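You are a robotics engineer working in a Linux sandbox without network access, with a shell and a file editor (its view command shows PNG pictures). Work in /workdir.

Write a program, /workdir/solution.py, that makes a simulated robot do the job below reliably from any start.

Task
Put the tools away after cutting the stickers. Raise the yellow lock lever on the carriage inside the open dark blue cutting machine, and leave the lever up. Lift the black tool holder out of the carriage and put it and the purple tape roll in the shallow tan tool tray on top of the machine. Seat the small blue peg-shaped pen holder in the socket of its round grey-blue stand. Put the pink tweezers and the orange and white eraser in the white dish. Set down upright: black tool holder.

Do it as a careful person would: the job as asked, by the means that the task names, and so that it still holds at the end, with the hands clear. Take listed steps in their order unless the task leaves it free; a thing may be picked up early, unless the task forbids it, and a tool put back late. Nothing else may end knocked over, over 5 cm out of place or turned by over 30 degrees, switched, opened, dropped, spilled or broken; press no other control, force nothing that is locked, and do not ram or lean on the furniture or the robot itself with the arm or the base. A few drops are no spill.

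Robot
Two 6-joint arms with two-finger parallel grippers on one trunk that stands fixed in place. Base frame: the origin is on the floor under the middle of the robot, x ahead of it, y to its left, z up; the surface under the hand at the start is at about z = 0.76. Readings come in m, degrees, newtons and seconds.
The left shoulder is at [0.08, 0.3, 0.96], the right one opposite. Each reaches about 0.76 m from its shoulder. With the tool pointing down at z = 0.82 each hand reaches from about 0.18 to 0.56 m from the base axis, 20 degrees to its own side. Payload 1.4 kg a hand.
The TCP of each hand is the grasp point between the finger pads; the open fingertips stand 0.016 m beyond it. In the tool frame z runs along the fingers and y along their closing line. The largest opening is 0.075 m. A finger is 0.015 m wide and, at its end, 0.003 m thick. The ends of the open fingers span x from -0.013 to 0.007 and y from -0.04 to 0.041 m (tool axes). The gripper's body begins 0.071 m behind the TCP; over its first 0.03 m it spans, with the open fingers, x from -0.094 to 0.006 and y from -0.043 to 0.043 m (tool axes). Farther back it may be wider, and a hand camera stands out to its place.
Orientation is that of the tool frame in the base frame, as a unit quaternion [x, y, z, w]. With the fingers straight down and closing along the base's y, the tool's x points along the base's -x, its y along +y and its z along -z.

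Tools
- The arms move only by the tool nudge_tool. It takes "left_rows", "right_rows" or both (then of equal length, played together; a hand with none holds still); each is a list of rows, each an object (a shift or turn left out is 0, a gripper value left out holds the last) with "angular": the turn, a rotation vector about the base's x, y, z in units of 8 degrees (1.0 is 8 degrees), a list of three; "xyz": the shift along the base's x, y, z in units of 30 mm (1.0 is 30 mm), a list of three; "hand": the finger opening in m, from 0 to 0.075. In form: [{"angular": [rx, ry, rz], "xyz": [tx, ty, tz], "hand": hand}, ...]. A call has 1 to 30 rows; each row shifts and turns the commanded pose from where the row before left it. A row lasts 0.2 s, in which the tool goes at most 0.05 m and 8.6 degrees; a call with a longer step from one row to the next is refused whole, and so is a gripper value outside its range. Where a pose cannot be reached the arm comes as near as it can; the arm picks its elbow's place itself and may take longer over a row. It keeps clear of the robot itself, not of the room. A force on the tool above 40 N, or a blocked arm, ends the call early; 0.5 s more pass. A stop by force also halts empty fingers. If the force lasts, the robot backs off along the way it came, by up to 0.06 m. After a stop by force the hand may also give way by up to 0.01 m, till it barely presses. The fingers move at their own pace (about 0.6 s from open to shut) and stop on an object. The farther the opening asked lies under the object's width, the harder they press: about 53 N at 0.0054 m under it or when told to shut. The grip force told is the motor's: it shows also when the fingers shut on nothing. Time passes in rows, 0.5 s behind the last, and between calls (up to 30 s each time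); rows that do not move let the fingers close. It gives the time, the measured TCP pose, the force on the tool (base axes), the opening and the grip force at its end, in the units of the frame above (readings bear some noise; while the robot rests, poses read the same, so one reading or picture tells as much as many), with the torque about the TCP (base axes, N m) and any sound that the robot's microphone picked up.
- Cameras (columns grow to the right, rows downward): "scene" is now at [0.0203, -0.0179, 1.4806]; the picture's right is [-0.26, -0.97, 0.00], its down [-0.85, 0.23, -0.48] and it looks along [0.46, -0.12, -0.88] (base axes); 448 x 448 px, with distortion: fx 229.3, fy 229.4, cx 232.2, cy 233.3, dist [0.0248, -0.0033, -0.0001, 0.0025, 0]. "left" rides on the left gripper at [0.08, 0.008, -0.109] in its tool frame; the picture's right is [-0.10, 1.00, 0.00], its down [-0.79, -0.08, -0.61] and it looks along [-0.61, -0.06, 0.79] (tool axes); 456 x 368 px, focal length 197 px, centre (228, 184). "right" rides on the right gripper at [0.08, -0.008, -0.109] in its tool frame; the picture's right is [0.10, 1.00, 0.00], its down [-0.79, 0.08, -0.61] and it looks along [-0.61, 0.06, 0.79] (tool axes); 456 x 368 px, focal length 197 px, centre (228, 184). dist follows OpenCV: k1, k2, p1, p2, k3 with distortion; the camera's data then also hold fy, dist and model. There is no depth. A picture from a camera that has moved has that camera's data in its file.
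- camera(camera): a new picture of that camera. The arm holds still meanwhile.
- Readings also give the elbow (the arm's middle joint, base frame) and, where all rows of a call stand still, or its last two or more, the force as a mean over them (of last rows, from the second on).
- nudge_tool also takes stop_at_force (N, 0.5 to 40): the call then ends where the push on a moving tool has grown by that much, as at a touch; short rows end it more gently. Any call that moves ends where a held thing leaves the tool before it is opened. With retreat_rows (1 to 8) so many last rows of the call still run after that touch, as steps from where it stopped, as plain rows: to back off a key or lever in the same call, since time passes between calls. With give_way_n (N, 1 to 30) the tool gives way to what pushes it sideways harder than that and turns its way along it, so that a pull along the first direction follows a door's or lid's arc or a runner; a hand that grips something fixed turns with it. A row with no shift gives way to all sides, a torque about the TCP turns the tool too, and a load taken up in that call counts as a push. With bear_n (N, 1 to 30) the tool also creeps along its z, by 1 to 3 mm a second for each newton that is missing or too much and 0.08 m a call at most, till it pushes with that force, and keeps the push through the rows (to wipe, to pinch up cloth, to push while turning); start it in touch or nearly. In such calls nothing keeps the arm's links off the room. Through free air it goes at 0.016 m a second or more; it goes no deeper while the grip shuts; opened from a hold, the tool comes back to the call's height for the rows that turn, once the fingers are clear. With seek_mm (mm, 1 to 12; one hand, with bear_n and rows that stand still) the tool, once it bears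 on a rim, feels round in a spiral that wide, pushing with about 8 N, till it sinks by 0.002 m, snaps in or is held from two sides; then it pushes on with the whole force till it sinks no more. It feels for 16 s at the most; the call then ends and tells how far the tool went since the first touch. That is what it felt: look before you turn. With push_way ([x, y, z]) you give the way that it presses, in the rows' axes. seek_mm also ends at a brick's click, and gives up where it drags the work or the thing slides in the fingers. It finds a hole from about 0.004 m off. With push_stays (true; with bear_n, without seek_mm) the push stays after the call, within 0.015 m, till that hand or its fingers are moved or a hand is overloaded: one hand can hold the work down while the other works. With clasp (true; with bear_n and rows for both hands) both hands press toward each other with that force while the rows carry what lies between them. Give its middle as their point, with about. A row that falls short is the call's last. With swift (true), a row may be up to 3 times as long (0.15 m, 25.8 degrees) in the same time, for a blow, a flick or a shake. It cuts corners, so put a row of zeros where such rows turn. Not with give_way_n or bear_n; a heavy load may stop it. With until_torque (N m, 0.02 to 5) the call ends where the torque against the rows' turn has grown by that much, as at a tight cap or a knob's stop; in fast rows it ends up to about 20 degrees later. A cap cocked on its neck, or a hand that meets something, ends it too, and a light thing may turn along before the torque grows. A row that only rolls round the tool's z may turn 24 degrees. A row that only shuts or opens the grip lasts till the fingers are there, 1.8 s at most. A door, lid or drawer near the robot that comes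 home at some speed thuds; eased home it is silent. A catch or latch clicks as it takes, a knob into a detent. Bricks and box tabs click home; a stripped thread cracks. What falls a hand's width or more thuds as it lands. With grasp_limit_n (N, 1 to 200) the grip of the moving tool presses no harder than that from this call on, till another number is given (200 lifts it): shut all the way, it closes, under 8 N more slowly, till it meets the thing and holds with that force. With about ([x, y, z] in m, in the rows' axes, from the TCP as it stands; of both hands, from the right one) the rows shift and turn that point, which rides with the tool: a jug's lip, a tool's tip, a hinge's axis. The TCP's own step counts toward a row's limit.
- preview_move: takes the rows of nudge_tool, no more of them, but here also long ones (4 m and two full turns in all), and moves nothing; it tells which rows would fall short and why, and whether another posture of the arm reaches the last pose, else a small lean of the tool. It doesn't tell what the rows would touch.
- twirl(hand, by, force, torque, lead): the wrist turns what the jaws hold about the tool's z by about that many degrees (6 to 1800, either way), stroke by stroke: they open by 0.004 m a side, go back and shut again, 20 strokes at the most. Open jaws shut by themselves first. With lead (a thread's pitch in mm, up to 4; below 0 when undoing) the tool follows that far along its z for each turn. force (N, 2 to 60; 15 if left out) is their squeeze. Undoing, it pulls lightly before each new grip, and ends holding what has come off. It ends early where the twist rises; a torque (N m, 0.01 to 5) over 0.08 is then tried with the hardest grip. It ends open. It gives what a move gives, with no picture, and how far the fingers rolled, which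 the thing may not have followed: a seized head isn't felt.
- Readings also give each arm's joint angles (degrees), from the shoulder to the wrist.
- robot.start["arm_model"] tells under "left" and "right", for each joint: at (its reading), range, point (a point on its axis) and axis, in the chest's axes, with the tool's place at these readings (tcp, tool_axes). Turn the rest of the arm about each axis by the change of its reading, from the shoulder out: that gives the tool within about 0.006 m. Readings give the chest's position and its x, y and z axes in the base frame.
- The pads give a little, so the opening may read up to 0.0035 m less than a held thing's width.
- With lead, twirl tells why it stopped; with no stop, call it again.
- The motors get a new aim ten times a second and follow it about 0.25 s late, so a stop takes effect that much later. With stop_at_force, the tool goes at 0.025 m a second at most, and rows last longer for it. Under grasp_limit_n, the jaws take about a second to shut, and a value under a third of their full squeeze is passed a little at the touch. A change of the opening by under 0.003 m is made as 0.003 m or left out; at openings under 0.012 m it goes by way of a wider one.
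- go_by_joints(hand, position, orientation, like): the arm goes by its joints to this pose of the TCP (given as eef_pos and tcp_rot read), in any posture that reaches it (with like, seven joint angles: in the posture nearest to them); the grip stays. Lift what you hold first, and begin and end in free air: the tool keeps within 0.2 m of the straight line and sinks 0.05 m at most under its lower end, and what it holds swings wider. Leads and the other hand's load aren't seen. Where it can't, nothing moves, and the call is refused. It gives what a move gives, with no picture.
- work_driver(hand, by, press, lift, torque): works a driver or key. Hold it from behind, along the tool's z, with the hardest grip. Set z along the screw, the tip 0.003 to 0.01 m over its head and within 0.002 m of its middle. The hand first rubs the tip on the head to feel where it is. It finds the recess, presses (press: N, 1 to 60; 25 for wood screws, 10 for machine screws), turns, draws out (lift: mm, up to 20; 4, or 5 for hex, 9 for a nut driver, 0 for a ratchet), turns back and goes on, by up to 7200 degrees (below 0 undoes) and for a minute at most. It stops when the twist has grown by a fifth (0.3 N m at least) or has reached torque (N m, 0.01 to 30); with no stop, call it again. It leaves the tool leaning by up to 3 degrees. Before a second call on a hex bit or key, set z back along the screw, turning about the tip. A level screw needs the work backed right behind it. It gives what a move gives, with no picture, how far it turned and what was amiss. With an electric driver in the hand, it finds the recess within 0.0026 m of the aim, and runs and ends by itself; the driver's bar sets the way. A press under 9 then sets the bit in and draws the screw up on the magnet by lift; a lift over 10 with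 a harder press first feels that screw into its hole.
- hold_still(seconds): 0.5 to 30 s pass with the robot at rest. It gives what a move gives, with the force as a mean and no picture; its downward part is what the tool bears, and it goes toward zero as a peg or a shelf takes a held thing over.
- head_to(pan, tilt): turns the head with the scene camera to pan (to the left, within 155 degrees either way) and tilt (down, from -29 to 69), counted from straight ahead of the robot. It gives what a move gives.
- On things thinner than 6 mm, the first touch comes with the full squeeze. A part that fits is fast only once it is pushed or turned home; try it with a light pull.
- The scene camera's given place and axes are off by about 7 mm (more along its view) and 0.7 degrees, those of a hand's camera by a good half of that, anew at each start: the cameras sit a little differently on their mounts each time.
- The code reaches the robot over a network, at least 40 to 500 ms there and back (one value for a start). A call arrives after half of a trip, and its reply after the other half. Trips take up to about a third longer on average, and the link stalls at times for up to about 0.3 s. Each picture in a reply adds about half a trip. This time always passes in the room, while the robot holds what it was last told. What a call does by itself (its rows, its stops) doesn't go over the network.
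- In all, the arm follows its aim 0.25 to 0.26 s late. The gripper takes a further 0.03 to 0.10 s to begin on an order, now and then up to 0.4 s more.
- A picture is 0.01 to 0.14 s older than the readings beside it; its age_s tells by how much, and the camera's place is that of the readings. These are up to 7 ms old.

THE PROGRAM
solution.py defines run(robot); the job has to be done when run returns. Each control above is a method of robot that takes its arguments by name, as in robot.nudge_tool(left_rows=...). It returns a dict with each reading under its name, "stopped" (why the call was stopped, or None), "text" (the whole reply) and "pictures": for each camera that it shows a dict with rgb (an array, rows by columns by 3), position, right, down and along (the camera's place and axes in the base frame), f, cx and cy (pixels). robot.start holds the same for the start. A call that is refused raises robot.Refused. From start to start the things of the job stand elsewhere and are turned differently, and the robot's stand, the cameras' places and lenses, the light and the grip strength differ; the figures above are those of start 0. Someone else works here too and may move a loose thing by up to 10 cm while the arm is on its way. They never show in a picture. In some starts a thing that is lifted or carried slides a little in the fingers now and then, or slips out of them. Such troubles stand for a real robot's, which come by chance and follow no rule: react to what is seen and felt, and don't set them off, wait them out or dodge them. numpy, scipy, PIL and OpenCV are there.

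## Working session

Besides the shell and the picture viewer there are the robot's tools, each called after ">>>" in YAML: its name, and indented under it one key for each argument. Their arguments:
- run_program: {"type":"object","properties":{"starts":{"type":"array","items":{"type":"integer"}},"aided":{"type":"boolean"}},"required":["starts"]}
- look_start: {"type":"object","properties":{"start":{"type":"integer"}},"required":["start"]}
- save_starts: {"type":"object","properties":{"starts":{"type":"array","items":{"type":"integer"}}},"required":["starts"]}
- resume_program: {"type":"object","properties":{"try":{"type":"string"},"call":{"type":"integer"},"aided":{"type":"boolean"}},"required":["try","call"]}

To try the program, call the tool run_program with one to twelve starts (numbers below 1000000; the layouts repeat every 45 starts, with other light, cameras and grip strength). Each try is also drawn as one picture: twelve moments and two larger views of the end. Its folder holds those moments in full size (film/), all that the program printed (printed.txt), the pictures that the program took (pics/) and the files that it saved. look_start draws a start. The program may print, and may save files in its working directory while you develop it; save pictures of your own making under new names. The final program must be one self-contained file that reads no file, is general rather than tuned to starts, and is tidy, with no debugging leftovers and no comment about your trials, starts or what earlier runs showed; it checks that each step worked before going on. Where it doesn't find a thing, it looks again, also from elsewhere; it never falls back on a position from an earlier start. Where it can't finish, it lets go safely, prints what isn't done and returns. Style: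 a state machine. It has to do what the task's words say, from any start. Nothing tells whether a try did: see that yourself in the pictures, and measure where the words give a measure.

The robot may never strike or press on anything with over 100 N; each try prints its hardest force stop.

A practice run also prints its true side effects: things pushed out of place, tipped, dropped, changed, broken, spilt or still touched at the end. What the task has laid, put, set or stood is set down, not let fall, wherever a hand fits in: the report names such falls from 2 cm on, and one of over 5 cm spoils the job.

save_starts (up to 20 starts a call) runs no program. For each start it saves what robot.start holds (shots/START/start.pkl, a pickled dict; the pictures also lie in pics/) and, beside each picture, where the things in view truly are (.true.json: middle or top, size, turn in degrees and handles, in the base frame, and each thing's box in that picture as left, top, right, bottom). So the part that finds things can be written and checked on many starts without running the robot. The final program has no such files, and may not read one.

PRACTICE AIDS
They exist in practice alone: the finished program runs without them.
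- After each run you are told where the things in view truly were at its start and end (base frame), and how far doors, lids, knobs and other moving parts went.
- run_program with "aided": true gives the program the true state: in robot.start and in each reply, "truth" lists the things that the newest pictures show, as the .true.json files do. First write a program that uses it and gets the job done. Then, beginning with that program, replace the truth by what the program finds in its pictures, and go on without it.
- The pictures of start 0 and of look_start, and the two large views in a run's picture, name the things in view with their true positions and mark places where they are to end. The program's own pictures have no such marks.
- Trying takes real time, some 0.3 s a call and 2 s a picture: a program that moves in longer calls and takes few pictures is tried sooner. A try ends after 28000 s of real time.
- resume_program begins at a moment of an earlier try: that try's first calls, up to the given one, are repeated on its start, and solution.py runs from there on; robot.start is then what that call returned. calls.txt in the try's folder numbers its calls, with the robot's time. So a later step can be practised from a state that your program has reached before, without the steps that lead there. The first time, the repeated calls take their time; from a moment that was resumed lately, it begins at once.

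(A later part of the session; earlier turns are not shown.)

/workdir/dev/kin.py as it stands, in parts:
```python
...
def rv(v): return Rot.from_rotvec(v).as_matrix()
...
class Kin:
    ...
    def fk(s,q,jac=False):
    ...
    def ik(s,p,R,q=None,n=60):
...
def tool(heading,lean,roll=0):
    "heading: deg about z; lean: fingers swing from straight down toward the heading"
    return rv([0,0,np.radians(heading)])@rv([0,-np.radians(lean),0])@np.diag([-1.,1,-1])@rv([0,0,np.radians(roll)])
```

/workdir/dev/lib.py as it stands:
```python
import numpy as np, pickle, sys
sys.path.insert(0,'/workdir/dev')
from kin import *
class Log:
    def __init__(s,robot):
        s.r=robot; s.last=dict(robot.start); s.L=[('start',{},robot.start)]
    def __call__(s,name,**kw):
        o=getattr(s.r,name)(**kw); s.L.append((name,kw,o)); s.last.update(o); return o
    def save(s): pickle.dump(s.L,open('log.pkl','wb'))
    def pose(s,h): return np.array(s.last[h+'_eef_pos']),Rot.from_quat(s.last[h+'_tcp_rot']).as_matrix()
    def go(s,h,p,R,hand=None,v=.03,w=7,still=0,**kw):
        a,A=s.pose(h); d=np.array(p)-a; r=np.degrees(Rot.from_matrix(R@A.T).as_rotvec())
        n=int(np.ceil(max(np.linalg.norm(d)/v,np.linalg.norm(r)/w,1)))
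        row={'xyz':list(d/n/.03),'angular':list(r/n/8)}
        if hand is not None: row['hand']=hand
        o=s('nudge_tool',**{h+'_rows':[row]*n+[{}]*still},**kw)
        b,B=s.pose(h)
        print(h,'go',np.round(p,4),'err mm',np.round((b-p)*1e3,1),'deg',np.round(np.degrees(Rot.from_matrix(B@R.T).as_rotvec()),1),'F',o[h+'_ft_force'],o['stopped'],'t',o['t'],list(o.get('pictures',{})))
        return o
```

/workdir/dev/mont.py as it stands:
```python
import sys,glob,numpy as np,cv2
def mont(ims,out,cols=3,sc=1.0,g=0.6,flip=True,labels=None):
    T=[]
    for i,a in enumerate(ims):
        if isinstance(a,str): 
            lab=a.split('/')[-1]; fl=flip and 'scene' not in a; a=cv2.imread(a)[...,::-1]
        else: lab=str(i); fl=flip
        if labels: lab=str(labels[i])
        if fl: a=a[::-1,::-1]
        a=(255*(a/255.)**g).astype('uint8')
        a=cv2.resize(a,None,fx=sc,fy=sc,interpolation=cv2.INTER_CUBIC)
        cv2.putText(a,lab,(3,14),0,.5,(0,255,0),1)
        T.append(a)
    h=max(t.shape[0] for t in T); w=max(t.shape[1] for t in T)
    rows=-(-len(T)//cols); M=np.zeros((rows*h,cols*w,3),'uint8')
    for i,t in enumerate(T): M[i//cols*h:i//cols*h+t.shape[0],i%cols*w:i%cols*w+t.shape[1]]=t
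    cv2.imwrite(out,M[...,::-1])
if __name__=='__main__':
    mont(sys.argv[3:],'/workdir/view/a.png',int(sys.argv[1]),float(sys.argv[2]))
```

```bash
cd /workdir; cat > dev/jan.py <<'E'
import sys; sys.path.insert(0,'dev')
from kin import *
np.set_printoptions(linewidth=200,suppress=True,precision=2)
L=pickle.load(open(sys.argv[1]+'/log.pkl','rb')); h=sys.argv[2]
st=L[0][2]; K=Kin(st,h)
pose=lambda o:(np.array(o[h+'_eef_pos']),Rot.from_quat(o[h+'_tcp_rot']).as_matrix())
p,R=pose(st); qc=K.q0.copy()
for n,kw,o in L[1:]:
    if n!='nudge_tool' or h+'_rows' not in kw: continue
    d=np.zeros(3)
    for r in kw[h+'_rows']:
        d+=np.array(r.get('xyz',[0,0,0]))*.03; R=rv(np.radians(8*np.array(r.get('angular',[0,0,0]))))@R
    p=p+d
    q0=qc
    qc,e=K.ik(p,R,qc)
    q=np.radians(o[h+'_joint angles'])[[0,1,3,4,5,6]]
    a,B,J,_=K.fk(q,True)
    pm,Rm=pose(o)
    qm,_=K.ik(pm,Rm,q)
    tau=J.T@np.r_[o[h+'_ft_force'],o[h+'_ft_torque']]
    print(np.round(d*1e3),'dq',np.degrees(qc-q0),'lag',np.degrees(qc-qm),'tau',tau,'fk',np.round((a-pm)*1e3,1))
E
python3 dev/jan.py runs/006_start1 left | sed 's/  */ /g'
```

```text
[ 53. -50. 75.] dq [ 8.78 -25.32 20.82 -35.21 5.36 7.25] lag [ 0.16 -0.52 0.46 -0.39 0.34 0.26] tau [-0.61 -0.26 -0.58 -0.29 0.23 -0.13] fk [-0. 0.1 -0.4]
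[ 99. -190. -9.] dq [ 24.33 25.32 -17.91 -23.58 22.97 11.24] lag [-0.03 0.47 -0.42 -0.25 0.22 0.07] tau [-0.47 -0.46 -0.09 0.12 0.18 -0.19] fk [ 0.1 0.4 -0.2]
[ 53. -0. -82.] dq [ -3.45 16.56 -7.02 -10.26 -2.94 -2.04] lag [-0.18 0.8 -0.58 -0.55 -0.23 -0.4 ] tau [-0.46 0.03 1.93 1.22 0.52 -0.15] fk [ 0.1 0.5 -0.2]
[2. 0. 0.] dq [-0.12 0.34 -0.62 0.24 -0.1 -0.07] lag [-0.25 0.84 -0.76 -0.23 -0.23 -0.41] tau [-0.06 -0.22 1.18 0.75 0.33 -0.04] fk [0.1 0.2 0.1]
[2. 0. 0.] dq [-0.12 0.34 -0.62 0.24 -0.1 -0.07] lag [-0.21 0.84 -0.82 0.12 -0.23 -0.42] tau [-0.34 -0.14 0.99 0.62 0.34 -0.07] fk [0.2 0.6 0.4]
[2. 0. 0.] dq [-0.12 0.35 -0.62 0.25 -0.1 -0.07] lag [-0.24 0.92 -0.87 0.39 -0.23 -0.37] tau [-0.45 0.55 1.91 1.08 0.4 -0.12] fk [-0.1 -0.3 0.3]
[2. 0. 0.] dq [-0.11 0.35 -0.63 0.25 -0.1 -0.07] lag [-0.29 0.73 -0.68 0.57 -0.22 -0.37] tau [-0.1 -0.21 1.93 1.19 0.44 -0.12] fk [ 0.2 -0. 0.1]
[2. 0. 0.] dq [-0.11 0.35 -0.63 0.25 -0.1 -0.07] lag [-0.27 0.84 -0.55 0.32 -0.26 -0.46] tau [-0.07 -0.38 0.96 0.62 0.31 -0.04] fk [ 0.3 0.6 -0.1]
[2. 0. 0.] dq [-0.11 0.35 -0.64 0.26 -0.09 -0.07] lag [-0.26 0.68 -0.62 0.55 -0.25 -0.46] tau [0.47 0.21 1.17 0.65 0.11 0.03] fk [0.2 0.4 0. ]
[2. 0. 0.] dq [-0.11 0.36 -0.65 0.26 -0.09 -0.07] lag [-0.35 0.82 -0.81 0.39 -0.37 -0.54] tau [-0.12 0.39 1.63 0.94 0.31 -0.02] fk [-0. 0.2 -0.2]
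[2. 0. 0.] dq [-0.11 0.36 -0.65 0.27 -0.09 -0.07] lag [-0.29 0.86 -1. 0.84 -0.35 -0.54] tau [-0.38 0.75 1.91 1.08 0.36 -0.05] fk [ 0. -0.7 0.8]
[-2. 0. 0.] dq [ 0.11 -0.36 0.65 -0.26 0.09 0.07] lag [-0.2 0.53 -0.33 0.51 -0.28 -0.49] tau [-0.1 -0.49 -0.07 -0.02 0.11 0.08] fk [ 0.1 -0.5 0.5]
[-2. 0. 0.] dq [ 0.11 -0.36 0.65 -0.26 0.09 0.07] lag [-0.12 0.21 -0.13 0.34 -0.28 -0.36] tau [ 0.25 -0.3 -0.81 -0.46 -0.14 0.12] fk [-0.3 -0.2 -0.5]
[-2. 0. 0.] dq [ 0.11 -0.35 0.64 -0.26 0.09 0.07] lag [-0.04 -0.14 -0.07 0.05 -0.04 -0.31] tau [ 0.27 0.15 -0.71 -0.44 -0.22 0.1 ] fk [-0.1 0.5 -0.5]
[-2. 0. 0.] dq [ 0.11 -0.35 0.63 -0.25 0.1 0.07] lag [ 0.02 -0.47 0.15 -0.06 -0.04 -0.32] tau [ 1.04 0.07 -1.05 -0.65 -0.48 0.19] fk [-0.2 -0.1 0.2]
[-2. 0. 0.] dq [ 0.11 -0.35 0.63 -0.25 0.1 0.07] lag [ 0.05 -0.83 0.17 -0.18 0.03 -0.18] tau [-0.07 0.27 -0.95 -0.61 -0.21 0.07] fk [0.1 0.5 0.2]
[-2. 0. 0.] dq [ 0.12 -0.35 0.62 -0.25 0.1 0.07] lag [ 0.05 -0.97 0.19 -0.12 0.04 -0.21] tau [ 0.39 0.57 -0.59 -0.45 -0.36 0.12] fk [0.4 0.7 0.5]
[-2. 0. 0.] dq [ 0.12 -0.34 0.62 -0.24 0.1 0.07] lag [ 0.18 -0.85 0.02 -0.07 0.38 -0.01] tau [-0.32 0.95 0.2 0.01 -0.04 0.03] fk [-0.1 -0.1 -0.1]
[-2. 0. 0.] dq [ 0.12 -0.34 0.61 -0.24 0.1 0.07] lag [ 0.13 -0.93 0.26 -0.14 0.32 0.01] tau [ 0.71 -0.1 -2.27 -1.33 -0.55 0.18] fk [-0.1 0.6 -0.1]
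[0. 2. 0.] dq [-0.21 -0.2 0.37 -0.23 -0.17 -0.13] lag [-0.01 -0.8 0.02 -0.08 0.2 -0.08] tau [ 0.15 0.37 -1.03 -0.63 -0.3 0.09] fk [0.4 0.5 0.3]
[0. 2. 0.] dq [-0.21 -0.19 0.37 -0.23 -0.17 -0.13] lag [-0.11 -1.04 0.33 -0.32 -0.01 -0.25] tau [ 0. 0.28 -0.93 -0.57 -0.21 0.08] fk [-0.1 0.6 -0.2]
[0. 2. 0.] dq [-0.21 -0.19 0.36 -0.23 -0.17 -0.13] lag [-0.21 -0.86 0.22 -0.27 -0.19 -0.34] tau [ 0.88 0.62 -1.62 -1.03 -0.6 0.23] fk [0.1 0.4 0.3]
[0. 2. 0.] dq [-0.21 -0.19 0.36 -0.22 -0.17 -0.13] lag [-0.19 -0.96 0.38 -0.34 -0.23 -0.44] tau [ 0.55 0.63 -1.26 -0.83 -0.45 0.18] fk [0.1 0.2 0.6]
[0. 2. 0.] dq [-0.21 -0.19 0.36 -0.22 -0.17 -0.13] lag [-0.23 -0.73 -0.04 -0.16 -0.27 -0.46] tau [ 0.35 -0.12 -1.32 -0.76 -0.3 0.17] fk [-0.2 -0.3 -0.4]
[0. 2. 0.] dq [-0.21 -0.19 0.35 -0.22 -0.18 -0.13] lag [-0.21 -0.79 0.14 -0.32 -0.4 -0.5 ] tau [ 0.98 0.92 -1.56 -1. -0.66 0.3 ] fk [-0.2 -0. -0.2]
[0. 2. 0.] dq [-0.21 -0.18 0.35 -0.22 -0.18 -0.13] lag [-0.2 -0.88 0.23 -0.31 -0.39 -0.49] tau [ 0.31 0.33 -0.93 -0.57 -0.25 0.12] fk [ 0.2 -0.5 0.6]
[0. 2. 0.] dq [-0.21 -0.18 0.35 -0.22 -0.18 -0.13] lag [-0.24 -0.84 0.14 -0.26 -0.43 -0.52] tau [ 0.86 0.15 -1.15 -0.69 -0.45 0.16] fk [0.1 0. 0.1]
[ 0. -2. 0.] dq [ 0.21 0.18 -0.35 0.21 0.18 0.13] lag [-0.07 -0.64 -0.23 -0.01 -0.14 -0.35] tau [-0.26 1.02 0.37 0.1 -0.05 0.06] fk [-0.1 -0.2 -0. ]
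[ 0. -2. 0.] dq [ 0.21 0.18 -0.35 0.22 0.18 0.13] lag [ 0.05 -0.54 -0.39 0.08 -0.04 -0.28] tau [-0.33 1.14 1.13 0.53 0.07 -0.01] fk [-0.5 -0.3 -0.7]
[ 0. -2. 0.] dq [ 0.21 0.19 -0.35 0.22 0.18 0.13] lag [ 0.12 -0.35 -0.27 0.13 0.2 -0.11] tau [-0.85 0.67 2.07 1.12 0.4 -0.19] fk [-0. 0.4 -0.3]
[ 0. -2. 0.] dq [ 0.21 0.19 -0.36 0.22 0.17 0.13] lag [ 0.18 -0.23 -0.41 0.33 0.21 -0.01] tau [-0.72 0.91 2.4 1.3 0.43 -0.18] fk [-0.1 0.5 -0. ]
[ 0. -2. 0.] dq [ 0.21 0.19 -0.36 0.22 0.17 0.13] lag [ 0.07 0.06 -0.43 0.29 0.22 0.08] tau [-0.39 0.09 -0.1 -0.08 0.05 -0.06] fk [ 0.3 0.6 -0.4]
[ 0. -2. 0.] dq [ 0.21 0.19 -0.36 0.23 0.17 0.13] lag [ 0.16 0.19 -0.44 0.27 0.33 0.26] tau [-0.3 0.11 1.33 0.78 0.26 -0.15] fk [-0.1 -0.1 -0. ]
[ 0. -2. 0.] dq [ 0.21 0.19 -0.37 0.23 0.17 0.13] lag [ 0.2 0.36 -0.34 0.44 0.4 0.26] tau [-1.33 -0.19 1.14 0.71 0.56 -0.25] fk [-0.1 -0.4 0.4]
[ 0. -2. 0.] dq [ 0.21 0.2 -0.37 0.23 0.17 0.13] lag [ 0.06 0.57 -0.45 0.47 0.25 0.25] tau [-0.85 -0.41 0.79 0.55 0.37 -0.23] fk [ 0. -0. -0.4]
[0. 0. 2.] dq [ 0. -0.21 -0.13 0.34 0. 0. ] lag [ 0.05 0.35 -0.31 0.36 0.24 0.32] tau [-1.03 0.29 1.2 0.67 0.4 -0.17] fk [-0.2 0.2 -0.1]
[0. 0. 2.] dq [-0. -0.21 -0.13 0.34 -0. -0. ] lag [ 0.07 0.18 -0.36 0.33 0.38 0.32] tau [-0.62 1.1 1.62 0.84 0.2 -0.18] fk [0.2 0.1 0.3]
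[0. 0. 2.] dq [-0. -0.21 -0.14 0.35 -0. -0. ] lag [ 0.04 -0.04 -0.43 0.59 0.26 0.35] tau [-0.67 0.11 1.03 0.6 0.32 -0.18] fk [0.1 0.1 0.3]
[0. 0. 2.] dq [-0. -0.21 -0.14 0.35 -0. -0. ] lag [ 0.09 -0.26 -0.36 0.34 0.31 0.26] tau [-0.2 1.05 1.52 0.77 0.09 -0.07] fk [-0. -0.2 0.2]
[0. 0. 2.] dq [-0. -0.21 -0.14 0.35 -0. -0. ] lag [ 0.04 -0.47 -0.51 0.5 0.26 0.3 ] tau [-0.22 0.93 1.18 0.59 0.07 -0.15] fk [-0.1 0.3 -0.1]
[0. 0. 2.] dq [-0. -0.2 -0.15 0.35 -0. -0. ] lag [ 0.09 -0.67 -0.47 0.49 0.25 0.31] tau [-0.44 1.98 2.29 1.11 0.15 -0.04] fk [-0. -0.4 0.2]
[0. 0. 2.] dq [-0. -0.2 -0.15 0.35 -0. -0. ] lag [ 0.03 -0.85 -0.55 0.64 0.29 0.34] tau [-0.08 0.68 0.27 0.05 -0.11 -0. ] fk [0.2 0.2 0.8]
[0. 0. 2.] dq [-0. -0.2 -0.15 0.35 -0. -0. ] lag [ 0.04 -0.97 -0.64 0.69 0.34 0.27] tau [-0.29 0.98 0.67 0.26 0. -0.02] fk [0.2 0.3 0.4]
[ 0. 0. -2.] dq [ 0. 0.2 0.15 -0.35 0. 0. ] lag [ 0.05 -0.79 -0.46 0.33 0.34 0.27] tau [ 0.52 0.85 0.33 0.07 -0.25 0.05] fk [0.1 0.3 0.4]
[ 0. 0. -2.] dq [ 0. 0.2 0.15 -0.35 0. 0. ] lag [-0.02 -0.59 -0.27 -0.07 0.29 0.23] tau [-0.03 0.48 0.5 0.25 -0.07 -0.05] fk [-0.2 -0.1 -0.7]
[ 0. 0. -2.] dq [-0. 0.2 0.15 -0.35 -0. -0. ] lag [ 0.01 -0.4 -0.15 -0.23 0.21 0.21] tau [ 0.18 -0.26 -0.5 -0.22 -0.13 -0.06] fk [ 0.2 0.4 -0.4]
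[ 0. 0. -2.] dq [-0. 0.21 0.14 -0.35 -0. -0. ] lag [ 0.05 -0.19 -0.08 -0.19 0.28 0.32] tau [-0.16 -0.24 0.15 0.18 0.11 -0.12] fk [-0.1 0.1 -0.4]
[ 0. 0. -2.] dq [-0. 0.21 0.14 -0.35 -0. -0. ] lag [ 0.02 0.03 0.14 -0.36 0.22 0.26] tau [ 0.49 -0.63 -0.67 -0.31 -0.15 -0.03] fk [ 0.2 0.2 -0.6]
[ 0. 0. -2.] dq [-0. 0.21 0.14 -0.35 -0. -0. ] lag [ 0.01 0.26 0.26 -0.57 0.28 0.26] tau [-0.54 -0.32 -0.77 -0.4 0.02 -0.02] fk [ 0.2 0.5 -0.7]
[ 0. 0. -2.] dq [-0. 0.21 0.13 -0.34 -0. -0. ] lag [ 0.01 0.39 0.47 -0.59 0.18 0.14] tau [ 0.31 -0.77 -0.93 -0.43 -0.18 -0.02] fk [ 0.4 0.2 -0. ]
[ 0. 0. -2.] dq [-0. 0.21 0.13 -0.34 -0. -0. ] lag [ 0.02 0.6 0.44 -0.46 0.21 0.22] tau [ 0.42 -1.77 -1.38 -0.59 -0.08 -0. ] fk [ 0.2 0.2 -0. ]
[0. 0. 0.] dq [0. 0. 0. 0. 0. 0.] lag [ 0.02 0.62 0.41 -0.45 0.21 0.22] tau [-0.5 -0.92 -0.67 -0.26 0.15 -0.09] fk [ 0.3 0.2 -0. ]
[0. 0. 0.] dq [0. 0. 0. 0. 0. 0.] lag [ 0.02 0.59 0.4 -0.41 0.21 0.22] tau [-0.14 -0.71 -0.53 -0.21 0.09 -0.07] fk [-0.1 0.4 -0.5]
[0. 0. 0.] dq [0. 0. 0. 0. 0. 0.] lag [ 0.02 0.61 0.34 -0.37 0.21 0.22] tau [-0.07 -1.23 -1.13 -0.49 0.02 -0.06] fk [-0. 0.3 -0.4]
[ 0. 0. 20.] dq [-0. -2.04 -1.44 3.48 -0. -0. ] lag [ 0.03 -0.95 -0.94 0.34 0.24 0.26] tau [ 0.21 1.2 0.08 -0.15 -0.29 0.08] fk [0.3 0.1 0.3]
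[ 0. 0. -20.] dq [ 0. 2.04 1.44 -3.48 0. 0. ] lag [ 0.03 0.89 0.47 -0.28 0.3 0.33] tau [-0.31 -1.22 -0.89 -0.36 0.1 -0.05] fk [ 0.1 0.3 -0. ]
[ 0. 0. 20.] dq [-0. -2.04 -1.44 3.48 -0. -0. ] lag [-0.03 -1.06 -0.92 0.42 0.19 0.23] tau [-0.59 1.63 1.17 0.48 -0. -0.03] fk [ 0.1 -0.1 0.3]
[ 0. 0. -20.] dq [ 0. 2.04 1.44 -3.48 0. 0. ] lag [-0.03 0.69 0.53 -0.15 0.25 0.29] tau [ 0.22 -0.99 -0.6 -0.21 -0.04 -0.05] fk [-0.1 0.1 -0.2]
[ 0. 0. 20.] dq [-0. -2.04 -1.44 3.48 -0. -0. ] lag [-0.05 -1.05 -0.46 0.4 0.1 0.25] tau [-0.14 1.32 1.1 0.5 -0.05 -0.08] fk [ 0. -0.2 0.8]
[ 0. 0. -20.] dq [ 0. 2.04 1.44 -3.48 0. 0. ] lag [-0.01 0.58 0.55 -0.51 0.33 0.26] tau [ 0.01 -1. -0.65 -0.24 0.02 -0.05] fk [ 0.3 -0. 0.8]
[ 0. 20. 0.] dq [-2.1 -1.88 3.55 -2.2 -1.75 -1.27] lag [-0.18 -1.13 0.45 -0.64 -0.44 -0.41] tau [ 0.45 0.67 -1.37 -0.84 -0.42 0.17] fk [-0.2 -0.4 0.4]
[ 0. -20. 0.] dq [ 2.1 1.88 -3.55 2.2 1.75 1.26] lag [ 0.09 0.68 -0.92 0.68 0.36 0.29] tau [-0.79 0.2 1.67 0.98 0.43 -0.23] fk [-0.2 0.3 -0.7]
[20. 0. 0.] dq [-1.14 3.53 -6.39 2.56 -0.95 -0.69] lag [-0.22 1.11 -1.2 0.76 -0.43 -0.3 ] tau [-0.45 -0.09 1.3 0.81 0.4 -0.11] fk [-0. 0.4 -0.5]
[-20. 0. 0.] dq [ 1.14 -3.53 6.38 -2.56 0.95 0.69] lag [-0.02 -1.37 0.48 -0.71 0.05 0.17] tau [ 0.13 0.58 -1.03 -0.65 -0.35 0.04] fk [ 0.5 0.3 -0.2]
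[ 0. 0. 20.] dq [ 0. -2.04 -1.45 3.48 0. -0. ] lag [-0.03 -0.69 -0.98 0.54 0.23 0.2 ] tau [-0.51 1.86 1.19 0.47 -0.03 -0.04] fk [-0.2 0.1 -0.6]
[ 0. 0. -20.] dq [ 0. 2.04 1.44 -3.48 0. 0. ] lag [ 0.05 0.76 0.51 -0.35 0.36 0.27] tau [ 0.31 -1.47 -1.26 -0.56 -0.07 0. ] fk [ 0. 0.6 -0.7]
[ 0. 0. 20.] dq [-0. -2.04 -1.44 3.48 -0. -0. ] lag [-0.02 -1.15 -0.97 2.51 0.18 0.28] tau [-0.21 -0.06 -0.09 -0.07 0.03 -0.03] fk [ 0.3 0.7 -0. ]
[ 0. 0. -20.] dq [ 0. 2.04 1.44 -3.48 0. 0. ] lag [ 0.01 0.08 -0.37 0.41 0.27 0.17] tau [-0.14 -0.22 -0.44 -0.23 -0.03 0.01] fk [ 0.3 0.8 -0.5]
[ 0. 0. 20.] dq [-0. -2.04 -1.44 3.48 -0. -0. ] lag [ 0.02 -2.05 -1.66 3.5 0.17 0.15] tau [-0.06 -0.34 -0.4 -0.19 0.01 -0.04] fk [-0. -0.5 0.2]
[ 0. 0. -20.] dq [ 0. 2.04 1.44 -3.48 0. 0. ] lag [ 0.04 -0.05 -0.24 0.54 0.1 0.2 ] tau [ 0.19 -0.02 -0.27 -0.18 -0.11 0.02] fk [0.2 0.2 0.4]
```

```bash
cd /workdir; cat > dev/arm.py <<'E'
import numpy as np, pickle, sys
sys.path.insert(0,'/workdir/dev')
from kin import *
from lib import Log
from scipy.spatial.transform import Slerp
BAND=np.radians([.22,.9,.6,.5,.3,.35])
class Arm:
    def __init__(s,L,h):
        s.L=L;s.h=h;s.K=Kin(L.r.start,h); s.q=s.K.q0.copy(); s.read(); s.cmd=s.q.copy(); s.exact=s.q.copy()
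    def read(s):
        s.p,s.R=s.L.pose(s.h)
        q=np.radians(s.L.last[s.h+'_joint angles'])[[0,1,3,4,5,6]]
        s.q,_=s.K.ik(s.p,s.R,q)
    def path(s,p,R,v=.03,w=7):
        d=np.array(p)-s.p; r=Rot.from_matrix(R@s.R.T).as_rotvec()
        n=int(np.ceil(max(np.linalg.norm(d)/v,np.degrees(np.linalg.norm(r))/w,1)))
        q=s.q;Q=[]
        for i in range(1,n+1):
            q,e=s.K.ik(s.p+d*i/n,rv(r*i/n)@s.R,q); Q.append(q)
            if e>2e-3: return None
        return Q
    def run(s,Q,hand=None,comp=1.,**kw):
        rows=[];c=s.cmd; prev=s.q; off=c-s.q; a,A=s.K.fk(c); q0=s.q.copy()
        for q in Q:
            dq=q-prev; k=np.clip(abs(dq)/np.radians(.08),0,1)
            off=np.where(k>=1,comp*BAND*np.sign(dq),np.clip(off,-.7*BAND,.7*BAND)); prev=np.where(k>=1,q,prev)
            c=prev+off; b,B=s.K.fk(c)
            m=int(np.ceil(max(np.linalg.norm(b-a)/.048,Rot.from_matrix(B@A.T).magnitude()/np.radians(8.3),1e-6)))
            rows+=[{'xyz':list((b-a)/.03/m),'angular':list(np.degrees(Rot.from_matrix(B@A.T).as_rotvec())/8/m)} for _ in range(m)]; a,A=b,B
        if hand is not None: rows[0]['hand']=hand
        for i in range(0,len(rows),30): o=s.L('nudge_tool',**{s.h+'_rows':rows[i:i+30]},**kw)
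        s.cmd=c; s.read()
        return o
    def go(s,p,R,hand=None,v=.03,w=7,n=0,log=None,**kw):
        Q=s.path(p,R,v,w)
        if Q is None: return None
        E=[]
        o=s.run(Q,hand,**kw); E.append((s.p-p)*1e3)
        for i in range(n):
            s.run(Q[-1:]); E.append((s.p-p)*1e3)
        if log: print(np.round(p,3),*[np.round(e,1) for e in E],np.round(np.degrees(s.q-Q[-1]),2),o['stopped'],file=log)
        return o
E
cat > solution.py <<'E'
import sys
sys.path.insert(0,'/workdir/dev')
from arm import *
def run(robot):
    L=Log(robot); out=open('out.txt','w'); rng=np.random.default_rng(1)
    T={t['name']:t for t in robot.start['truth']}
    H=np.array(T['contour holder']['centre'])
    for h,sg in (('left',1),('right',-1)):
        A=Arm(L,h); home=A.p.copy()
        A.go(home+[0,0,.1],tool(0,10),hand=0,log=out)
        k=0
        while k<24:
            l=rng.uniform(-5,70); hd=rng.uniform(-40,40)
            p=np.array([H[0]+rng.uniform(-.25,-.07),H[1]+sg*rng.uniform(-.05,.22),rng.uniform(.88,1.08)])
            if p[2]>.98: p[0]+=.08
            if p[2]<.95 and p[0]>H[0]-.09: continue
            if A.go(p,tool(hd,l),n=2 if k%3==0 else 0,log=out) is None: continue
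            L('camera',camera=h); k+=1
        A.go([.38,sg*.3,1.0],tool(0,10),log=out)
        o=L('go_by_joints',hand=h,position=[.3,sg*.5,1.0],orientation=list(Rot.from_matrix(tool(sg*40,10)).as_quat()))
        print(o[h+'_eef_pos'],o['t'],file=out)
        for z in (1.005,1.01,1.02,1.01,1.0):
            o=L('go_by_joints',hand=h,position=[.3,sg*.5,z],orientation=list(Rot.from_matrix(tool(sg*40,10)).as_quat()))
            print(z,o[h+'_eef_pos'],o['t'],file=out)
    L('camera',camera='scene')
    L.save()
E
```

```text
(no output)
```

>>> run_program:
  starts: [4]
  aided: true

```text
start 4: the program ran to its end; ended at 149 s after 145 calls; force stops 0; side effects: none; picture: runs/007_start4/film.png
truly, at the start (base frame, m): washi tape middle [0.422, 0.251, 0.767], turned -163.0 degrees; plotter tool tray top [0.703, 0.05, 0.886], turned -90.0 degrees; holder lock lever middle [0.628, -0.054, 0.84], turned to 0.0 degrees (shut 0.0, open 75.0); contour holder middle [0.629, -0.04, 0.829], turned -90.0 degrees; pen holder middle [0.292, 0.211, 0.785], turned -35.0 degrees; holder stand top [0.39, 0.05, 0.764], turned -90.0 degrees; craft tweezers middle [0.417, -0.292, 0.761], turned -9.0 degrees; sorting dish middle [0.455, -0.408, 0.781], turned 176.0 degrees; eraser middle [0.269, -0.457, 0.766], turned 80.0 degrees; tweezer leg middle [0.409, -0.291, 0.765], turned to -0.0 degrees (shut 0.0, open 3.0); holder stand middle [0.39, 0.05, 0.775], turned -90.0 degrees; plotter front cover middle [0.496, -0.05, 0.783], turned to 119.6 degrees (shut 0.0, open 120.0); feed key middle [0.671, -0.148, 0.91], slid to -0.0 (shut 0.0, open 0.002); data lead connector middle [0.607, 0.514, 0.764], turned 117.0 degrees; plotter control panel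 middle [0.703, -0.176, 0.911], turned to 12.0 degrees (shut 12.0, open 62.0); data lead middle [0.685, 0.419, 0.763]
truly, at the end (base frame, m): washi tape middle [0.422, 0.251, 0.767], turned -163.0 degrees; plotter tool tray top [0.703, 0.05, 0.886], turned -90.0 degrees; holder lock lever middle [0.628, -0.054, 0.84], turned to 0.0 degrees (shut 0.0, open 75.0); contour holder middle [0.629, -0.04, 0.829], turned -90.0 degrees; pen holder middle [0.292, 0.211, 0.785], turned -35.0 degrees; holder stand top [0.39, 0.05, 0.764], turned -90.0 degrees; craft tweezers middle [0.417, -0.292, 0.761], turned -9.0 degrees; sorting dish middle [0.455, -0.408, 0.781], turned 176.0 degrees; eraser middle [0.269, -0.457, 0.766], turned 80.0 degrees; tweezer leg middle [0.409, -0.291, 0.765], turned to -0.0 degrees (shut 0.0, open 3.0); data lead connector middle [0.607, 0.514, 0.764], turned 117.0 degrees; notebook cover middle [0.662, -0.508, 0.772], turned to -0.0 degrees (shut 0.0, open 180.0); flowered notebook middle [0.662, -0.508, 0.765], turned -104.0 degrees; blank card middle [0.615, 0.715, 0.761], its own corners [[0.524, 0.775, 0.76], [0.528, 0.648, 0.76], [0.706, 0.655, 0.76], [0.702, 0.782, 0.76]], 100% lying open
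truly, parts that move: holder lock lever turns from 0 (shut) to 75 (open) degrees: 0 at the start, 0 to 0 on the way, 0 at the end; tweezer leg turns from 0 (shut) to 3 (open) degrees: -0 at the start, -0 to -0 on the way, -0 at the end; plotter front cover turns from 0 (shut) to 120 (open) degrees: 119.6 at the start, 119.6 to 119.6 on the way, 119.6 at the end; feed key slides from 0 (shut) to 2 (open) mm: -0 at the start, -0 to -0 on the way, -0 at the end; plotter control panel turns from 12 (shut) to 62 (open) degrees: 12 at the start, 12 to 12 on the way, 12 at the end; notebook cover turns from 0 (shut) to 180 (open) degrees: -0 at the start, -0 to -0 on the way, -0 at the end; plotter carriage slides from -52 (shut) to 252 (open) mm: 90 at the start, 90 to 90 on the way, 90 at the end; power key slides from 0 (shut) to 2 (open) mm: -0 at the start, -0 to -0 on the way, -0 at the end
```

```bash
cd /workdir; D=$(ls -d runs/*/ | tail -1); echo $D; sed 's/  */ /g' $D/out.txt; python3 dev/mont.py 4 1 $(ls $D/pics/*left.png | tail -24 | head -16)
```

```text
runs/007_start4/
[0.397 0.299 0.985] [-1.3 -0.1 1.7] [-0.05 -0.7 0.49 -0.23 -0.11 0.08] None
[0.405 0.166 0.942] [-1.3 1.6 -1.9] [0.1 0.3 1.1] [ 0.4 0.8 -2.9] [-0.1 0.32 0.24 -0.34 0.05 -0.09] None
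[0.453 0.058 0.886] [-1.9 0.9 -1.6] [0.1 0.16 0.05 0.38 0.17 0.01] None
[0.438 0.123 0.941] [-0.3 -0.1 1.6] [ 0.13 -0.28 0.14 -0.17 0.22 -0.18] None
[ 0.452 -0.035 0.932] [-0.1 0.8 -0.9] [ 1.4 -0.5 -0.3] [ 0. 0.1 -0.3] [-0.08 -0.07 0.19 -0.19 -0.26 -0.19] None
[0.546 0.175 1.072] [1.9 2.6 4.2] [-0.49 -0.03 -0.55 0.03 -0.62 -0.64] None
[0.571 0.12 1.003] [0.3 0.1 1.7] [-0.11 -0.01 -0.3 0.12 -0.31 -0.08] None
[0.474 0.034 0.892] [ 0.8 -1. 0.7] [-0.7 1.2 -1.5] [ 1.5 -1.3 2.5] [-0.03 -0.02 -0.42 0.15 -0.2 0.07] None
[0.413 0.127 0.918] [-0.9 0.1 -3. ] [ 0.06 0.38 0.08 0.01 -0.07 -0.17] None
[ 0.45 -0.088 0.932] [ 0.6 0.3 -3.8] [-0.16 0.47 -0.12 0.05 -0.34 -0.13] None
[0.414 0.179 0.929] [-2. 2.4 -0.7] [ 1.9 0.1 -1.1] [-2. -0.3 -1.1] [-0.04 -0.15 0.4 -0.02 -0.38 0.15] None
[ 0.416 -0.013 0.943] [-0.2 0.9 -1.3] [-0.01 -0.03 0.32 -0.14 0.14 -0.03] None
[0.624 0.096 0.98 ] [-0.6 -2.2 -1.8] [ 0.21 0.14 0.11 -0.14 -0.02 0.01] None
[0.517 0.052 0.91 ] [ 0.1 1.1 -1.7] [ 0. 1.1 -2. ] [-0.1 1.1 -2. ] [-0.09 0.19 0. 0.13 0.02 -0.03] None
[0.432 0.139 0.905] [ 0.2 0.4 -0.4] [-0.01 0.12 0.07 -0.24 0.11 -0.08] None
[ 0.53 -0.027 1.048] [-1.6 1.3 -2.6] [ 0.07 -0.64 1.57 -0.74 0.21 -0.14] None
[0.494 0.013 0.956] [-1.2 -0.4 -1.4] [-0.3 1.4 -1.4] [-0.2 0.4 -0.3] [-0.06 0.01 -0.06 0.23 -0.04 0.25] None
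[0.468 0.172 0.937] [0.7 2.6 0.8] [-0.28 -0.12 -0.02 0.09 0.13 -0.26] None
[0.417 0.154 0.883] [-0.9 0.2 2.2] [ 0. -0.59 0.09 0.34 -0.09 -0.11] None
[0.444 0.115 0.885] [-0.1 0.1 -2.5] [ 0.5 -0.4 0.1] [-0.6 1.9 -0.4] [-0.15 -0.12 0.1 0.31 0.09 0.25] None
[ 0.465 -0.056 0.925] [-0.9 0.7 -1.8] [ 0.04 -0.08 0.5 -0.14 0.1 0.01] None
[0.431 0.121 0.93 ] [-1.1 -1. 2.2] [ 0.23 -0.35 -0.08 0.31 0.06 -0. ] None
[0.493 0.092 0.994] [ 0.3 0.9 -3.4] [ 0.4 -1.2 -1.5] [ 0.3 0.9 -1.2] [-0.12 -0.03 0.31 -0.26 -0.11 -0.4 ] None
[0.407 0.048 0.909] [-0.8 1.1 -1.5] [-0.11 0.18 0.06 0.17 -0.12 -0.17] None
[ 0.403 -0.078 0.915] [ 0.1 0.9 -1.2] [-0.07 0.05 0.1 0.03 -0.03 -0.05] None
[0.38 0.3 1. ] [-0.2 2.9 -3.3] [-0.48 0.46 0.2 -0.07 -0.09 -0.59] None
[0.3019, 0.5018, 0.9979] 70.8
1.005 [0.299, 0.4999, 1.0002] 71.7
1.01 [0.2994, 0.5, 1.0057] 72.5
1.02 [0.2994, 0.5001, 1.0178] 73.3
1.01 [0.3005, 0.5007, 1.0108] 74.2
1.0 [0.3003, 0.5006, 0.9994] 75.0
[ 0.397 -0.303 0.985] [ 0. -0.4 1.2] [ 0.01 -0.08 -0.18 0.16 0.09 -0.23] None
[ 0.531 -0.243 0.885] [-1.8 -1.5 -4.8] [-0. -1. -0.1] [-0.7 -1.6 -1.6] [-0.21 0.04 0.55 -0.76 -0.12 -0.26] None
[ 0.396 -0.152 0.932] [-0.6 0.1 -1.8] [0.1 0.29 0. 0.11 0.16 0.17] None
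[ 0.477 -0.19 1.01 ] [-0.5 -0.4 -2. ] [-0.11 -0.26 0.91 -0.54 -0.21 -0.19] None
[ 0.456 -0.175 0.911] [-0.4 -0.9 2.7] [-0. -0.5 0. ] [-0.9 -0.5 -2. ] [-0.01 0.28 -0.05 0.31 0.02 0.3 ] None
[ 0.394 -0.048 0.963] [-0.7 -0.6 -1.8] [ 0.02 -0.02 0.45 -0.23 0.02 -0.19] None
[ 0.44 -0.226 0.964] [ 0.3 -1.3 -1.6] [-0.16 0.38 -0.21 0.18 0.1 0.07] None
[ 0.493 -0.156 0.886] [-1.2 0.2 -4.5] [-1.2 -0.5 0.1] [ 2.1 0.3 -0.1] [-0.1 0.28 -0.38 -0.11 -0.08 0.06] None
[ 0.624 -0.171 1.019] [ 0. -0.4 -2.4] [-0.02 0.36 -0.35 0.48 0.06 -0.06] None
[ 0.515 -0.008 0.913] [-0.3 1.3 -1.9] [ 0.07 0.19 0.1 -0.31 -0.27 -0.22] None
[ 0.479 -0.125 0.965] [-0.1 0.6 -2.4] [-1.9 -1.9 -2.3] [ 0.2 0.1 -1.5] [-0.09 0.05 0.25 -0.27 -0.32 -0.19] None
[ 0.461 -0.216 0.891] [-0.2 -0.7 0.8] [-0.2 -0.18 0.1 -0. -0.32 -0.2 ] None
[ 0.491 -0.058 0.96 ] [-1.2 -1. -2. ] [-0.06 -0.09 0.53 -0.1 -0.14 -0.2 ] None
[ 0.484 -0.008 0.89 ] [-0.2 -0.5 -4.7] [-0.3 -1.9 -3.9] [2.1 0.8 1.9] [-0.08 0.14 -0.29 -0.36 0.03 -0.02] None
[ 0.387 -0.008 0.896] [-0.2 0.3 -1.8] [ 0.09 0.65 -0.72 0.48 0.07 -0.19] None
[ 0.482 -0.208 1.046] [-1.8 -1.3 -1.2] [-0.19 -0.53 0.87 -0.49 -0.23 -0.3 ] None
[ 0.414 -0.056 0.979] [ 0.1 0.1 -1.6] [ 0.4 -0.1 -1.3] [-0. -0.1 -2.2] [-0.04 -0.21 0.88 -0.65 -0.08 0.01] None
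[ 0.472 -0.072 0.915] [ 1. 0.2 -5.3] [ 0.01 0.34 0.62 -0.91 0.13 0.05] None
[ 0.491 -0.125 0.887] [ 1.1 -0.3 -1.6] [-0.16 0.39 -0.28 -0.01 -0.22 -0.22] None
[ 0.608 -0.209 1.065] [ 0.9 -0.3 -3.6] [ 0.9 2.3 -4.1] [ 2.3 -0.6 -3.9] [-0.15 0.28 0.46 -0.83 -0.12 -0.41] None
[ 0.539 -0.109 1.006] [-0.6 -1.4 -1. ] [-0.12 -0.15 0.37 0.04 -0.02 0.36] None
[ 0.496 -0.085 0.989] [ 0.2 0.3 -2.7] [ 0.01 0.59 -0.47 0.34 -0.06 -0.09] None
[ 0.525 -0.254 0.919] [ 0.5 -1.6 -8.5] [-0.5 0.6 -3.8] [ 0.7 0.2 -1.2] [ 0.03 0.44 -0.49 0.28 0.04 0.01] None
[ 0.49 -0.058 0.9 ] [-0.3 -0. -1.6] [-0.05 0.37 -0.36 0.39 -0.19 -0.03] None
[ 0.448 -0.257 0.961] [ 0.3 0.5 -0.4] [ 0.24 -0.04 0.18 -0.29 0.42 0.09] None
[ 0.38 -0.3 1. ] [ 1.5 2.5 -2. ] [ 0.47 0.64 -0.32 0.03 0.2 0.57] None
[0.3025, -0.5019, 0.9979] 145.1
1.005 [0.2996, -0.4998, 0.9999] 145.9
1.01 [0.3001, -0.4999, 1.0054] 146.7
1.02 [0.3, -0.4994, 1.0167] 147.6
1.01 [0.3004, -0.5002, 1.0096] 148.4
1.0 [0.3003, -0.5002, 0.9981] 149.3
```

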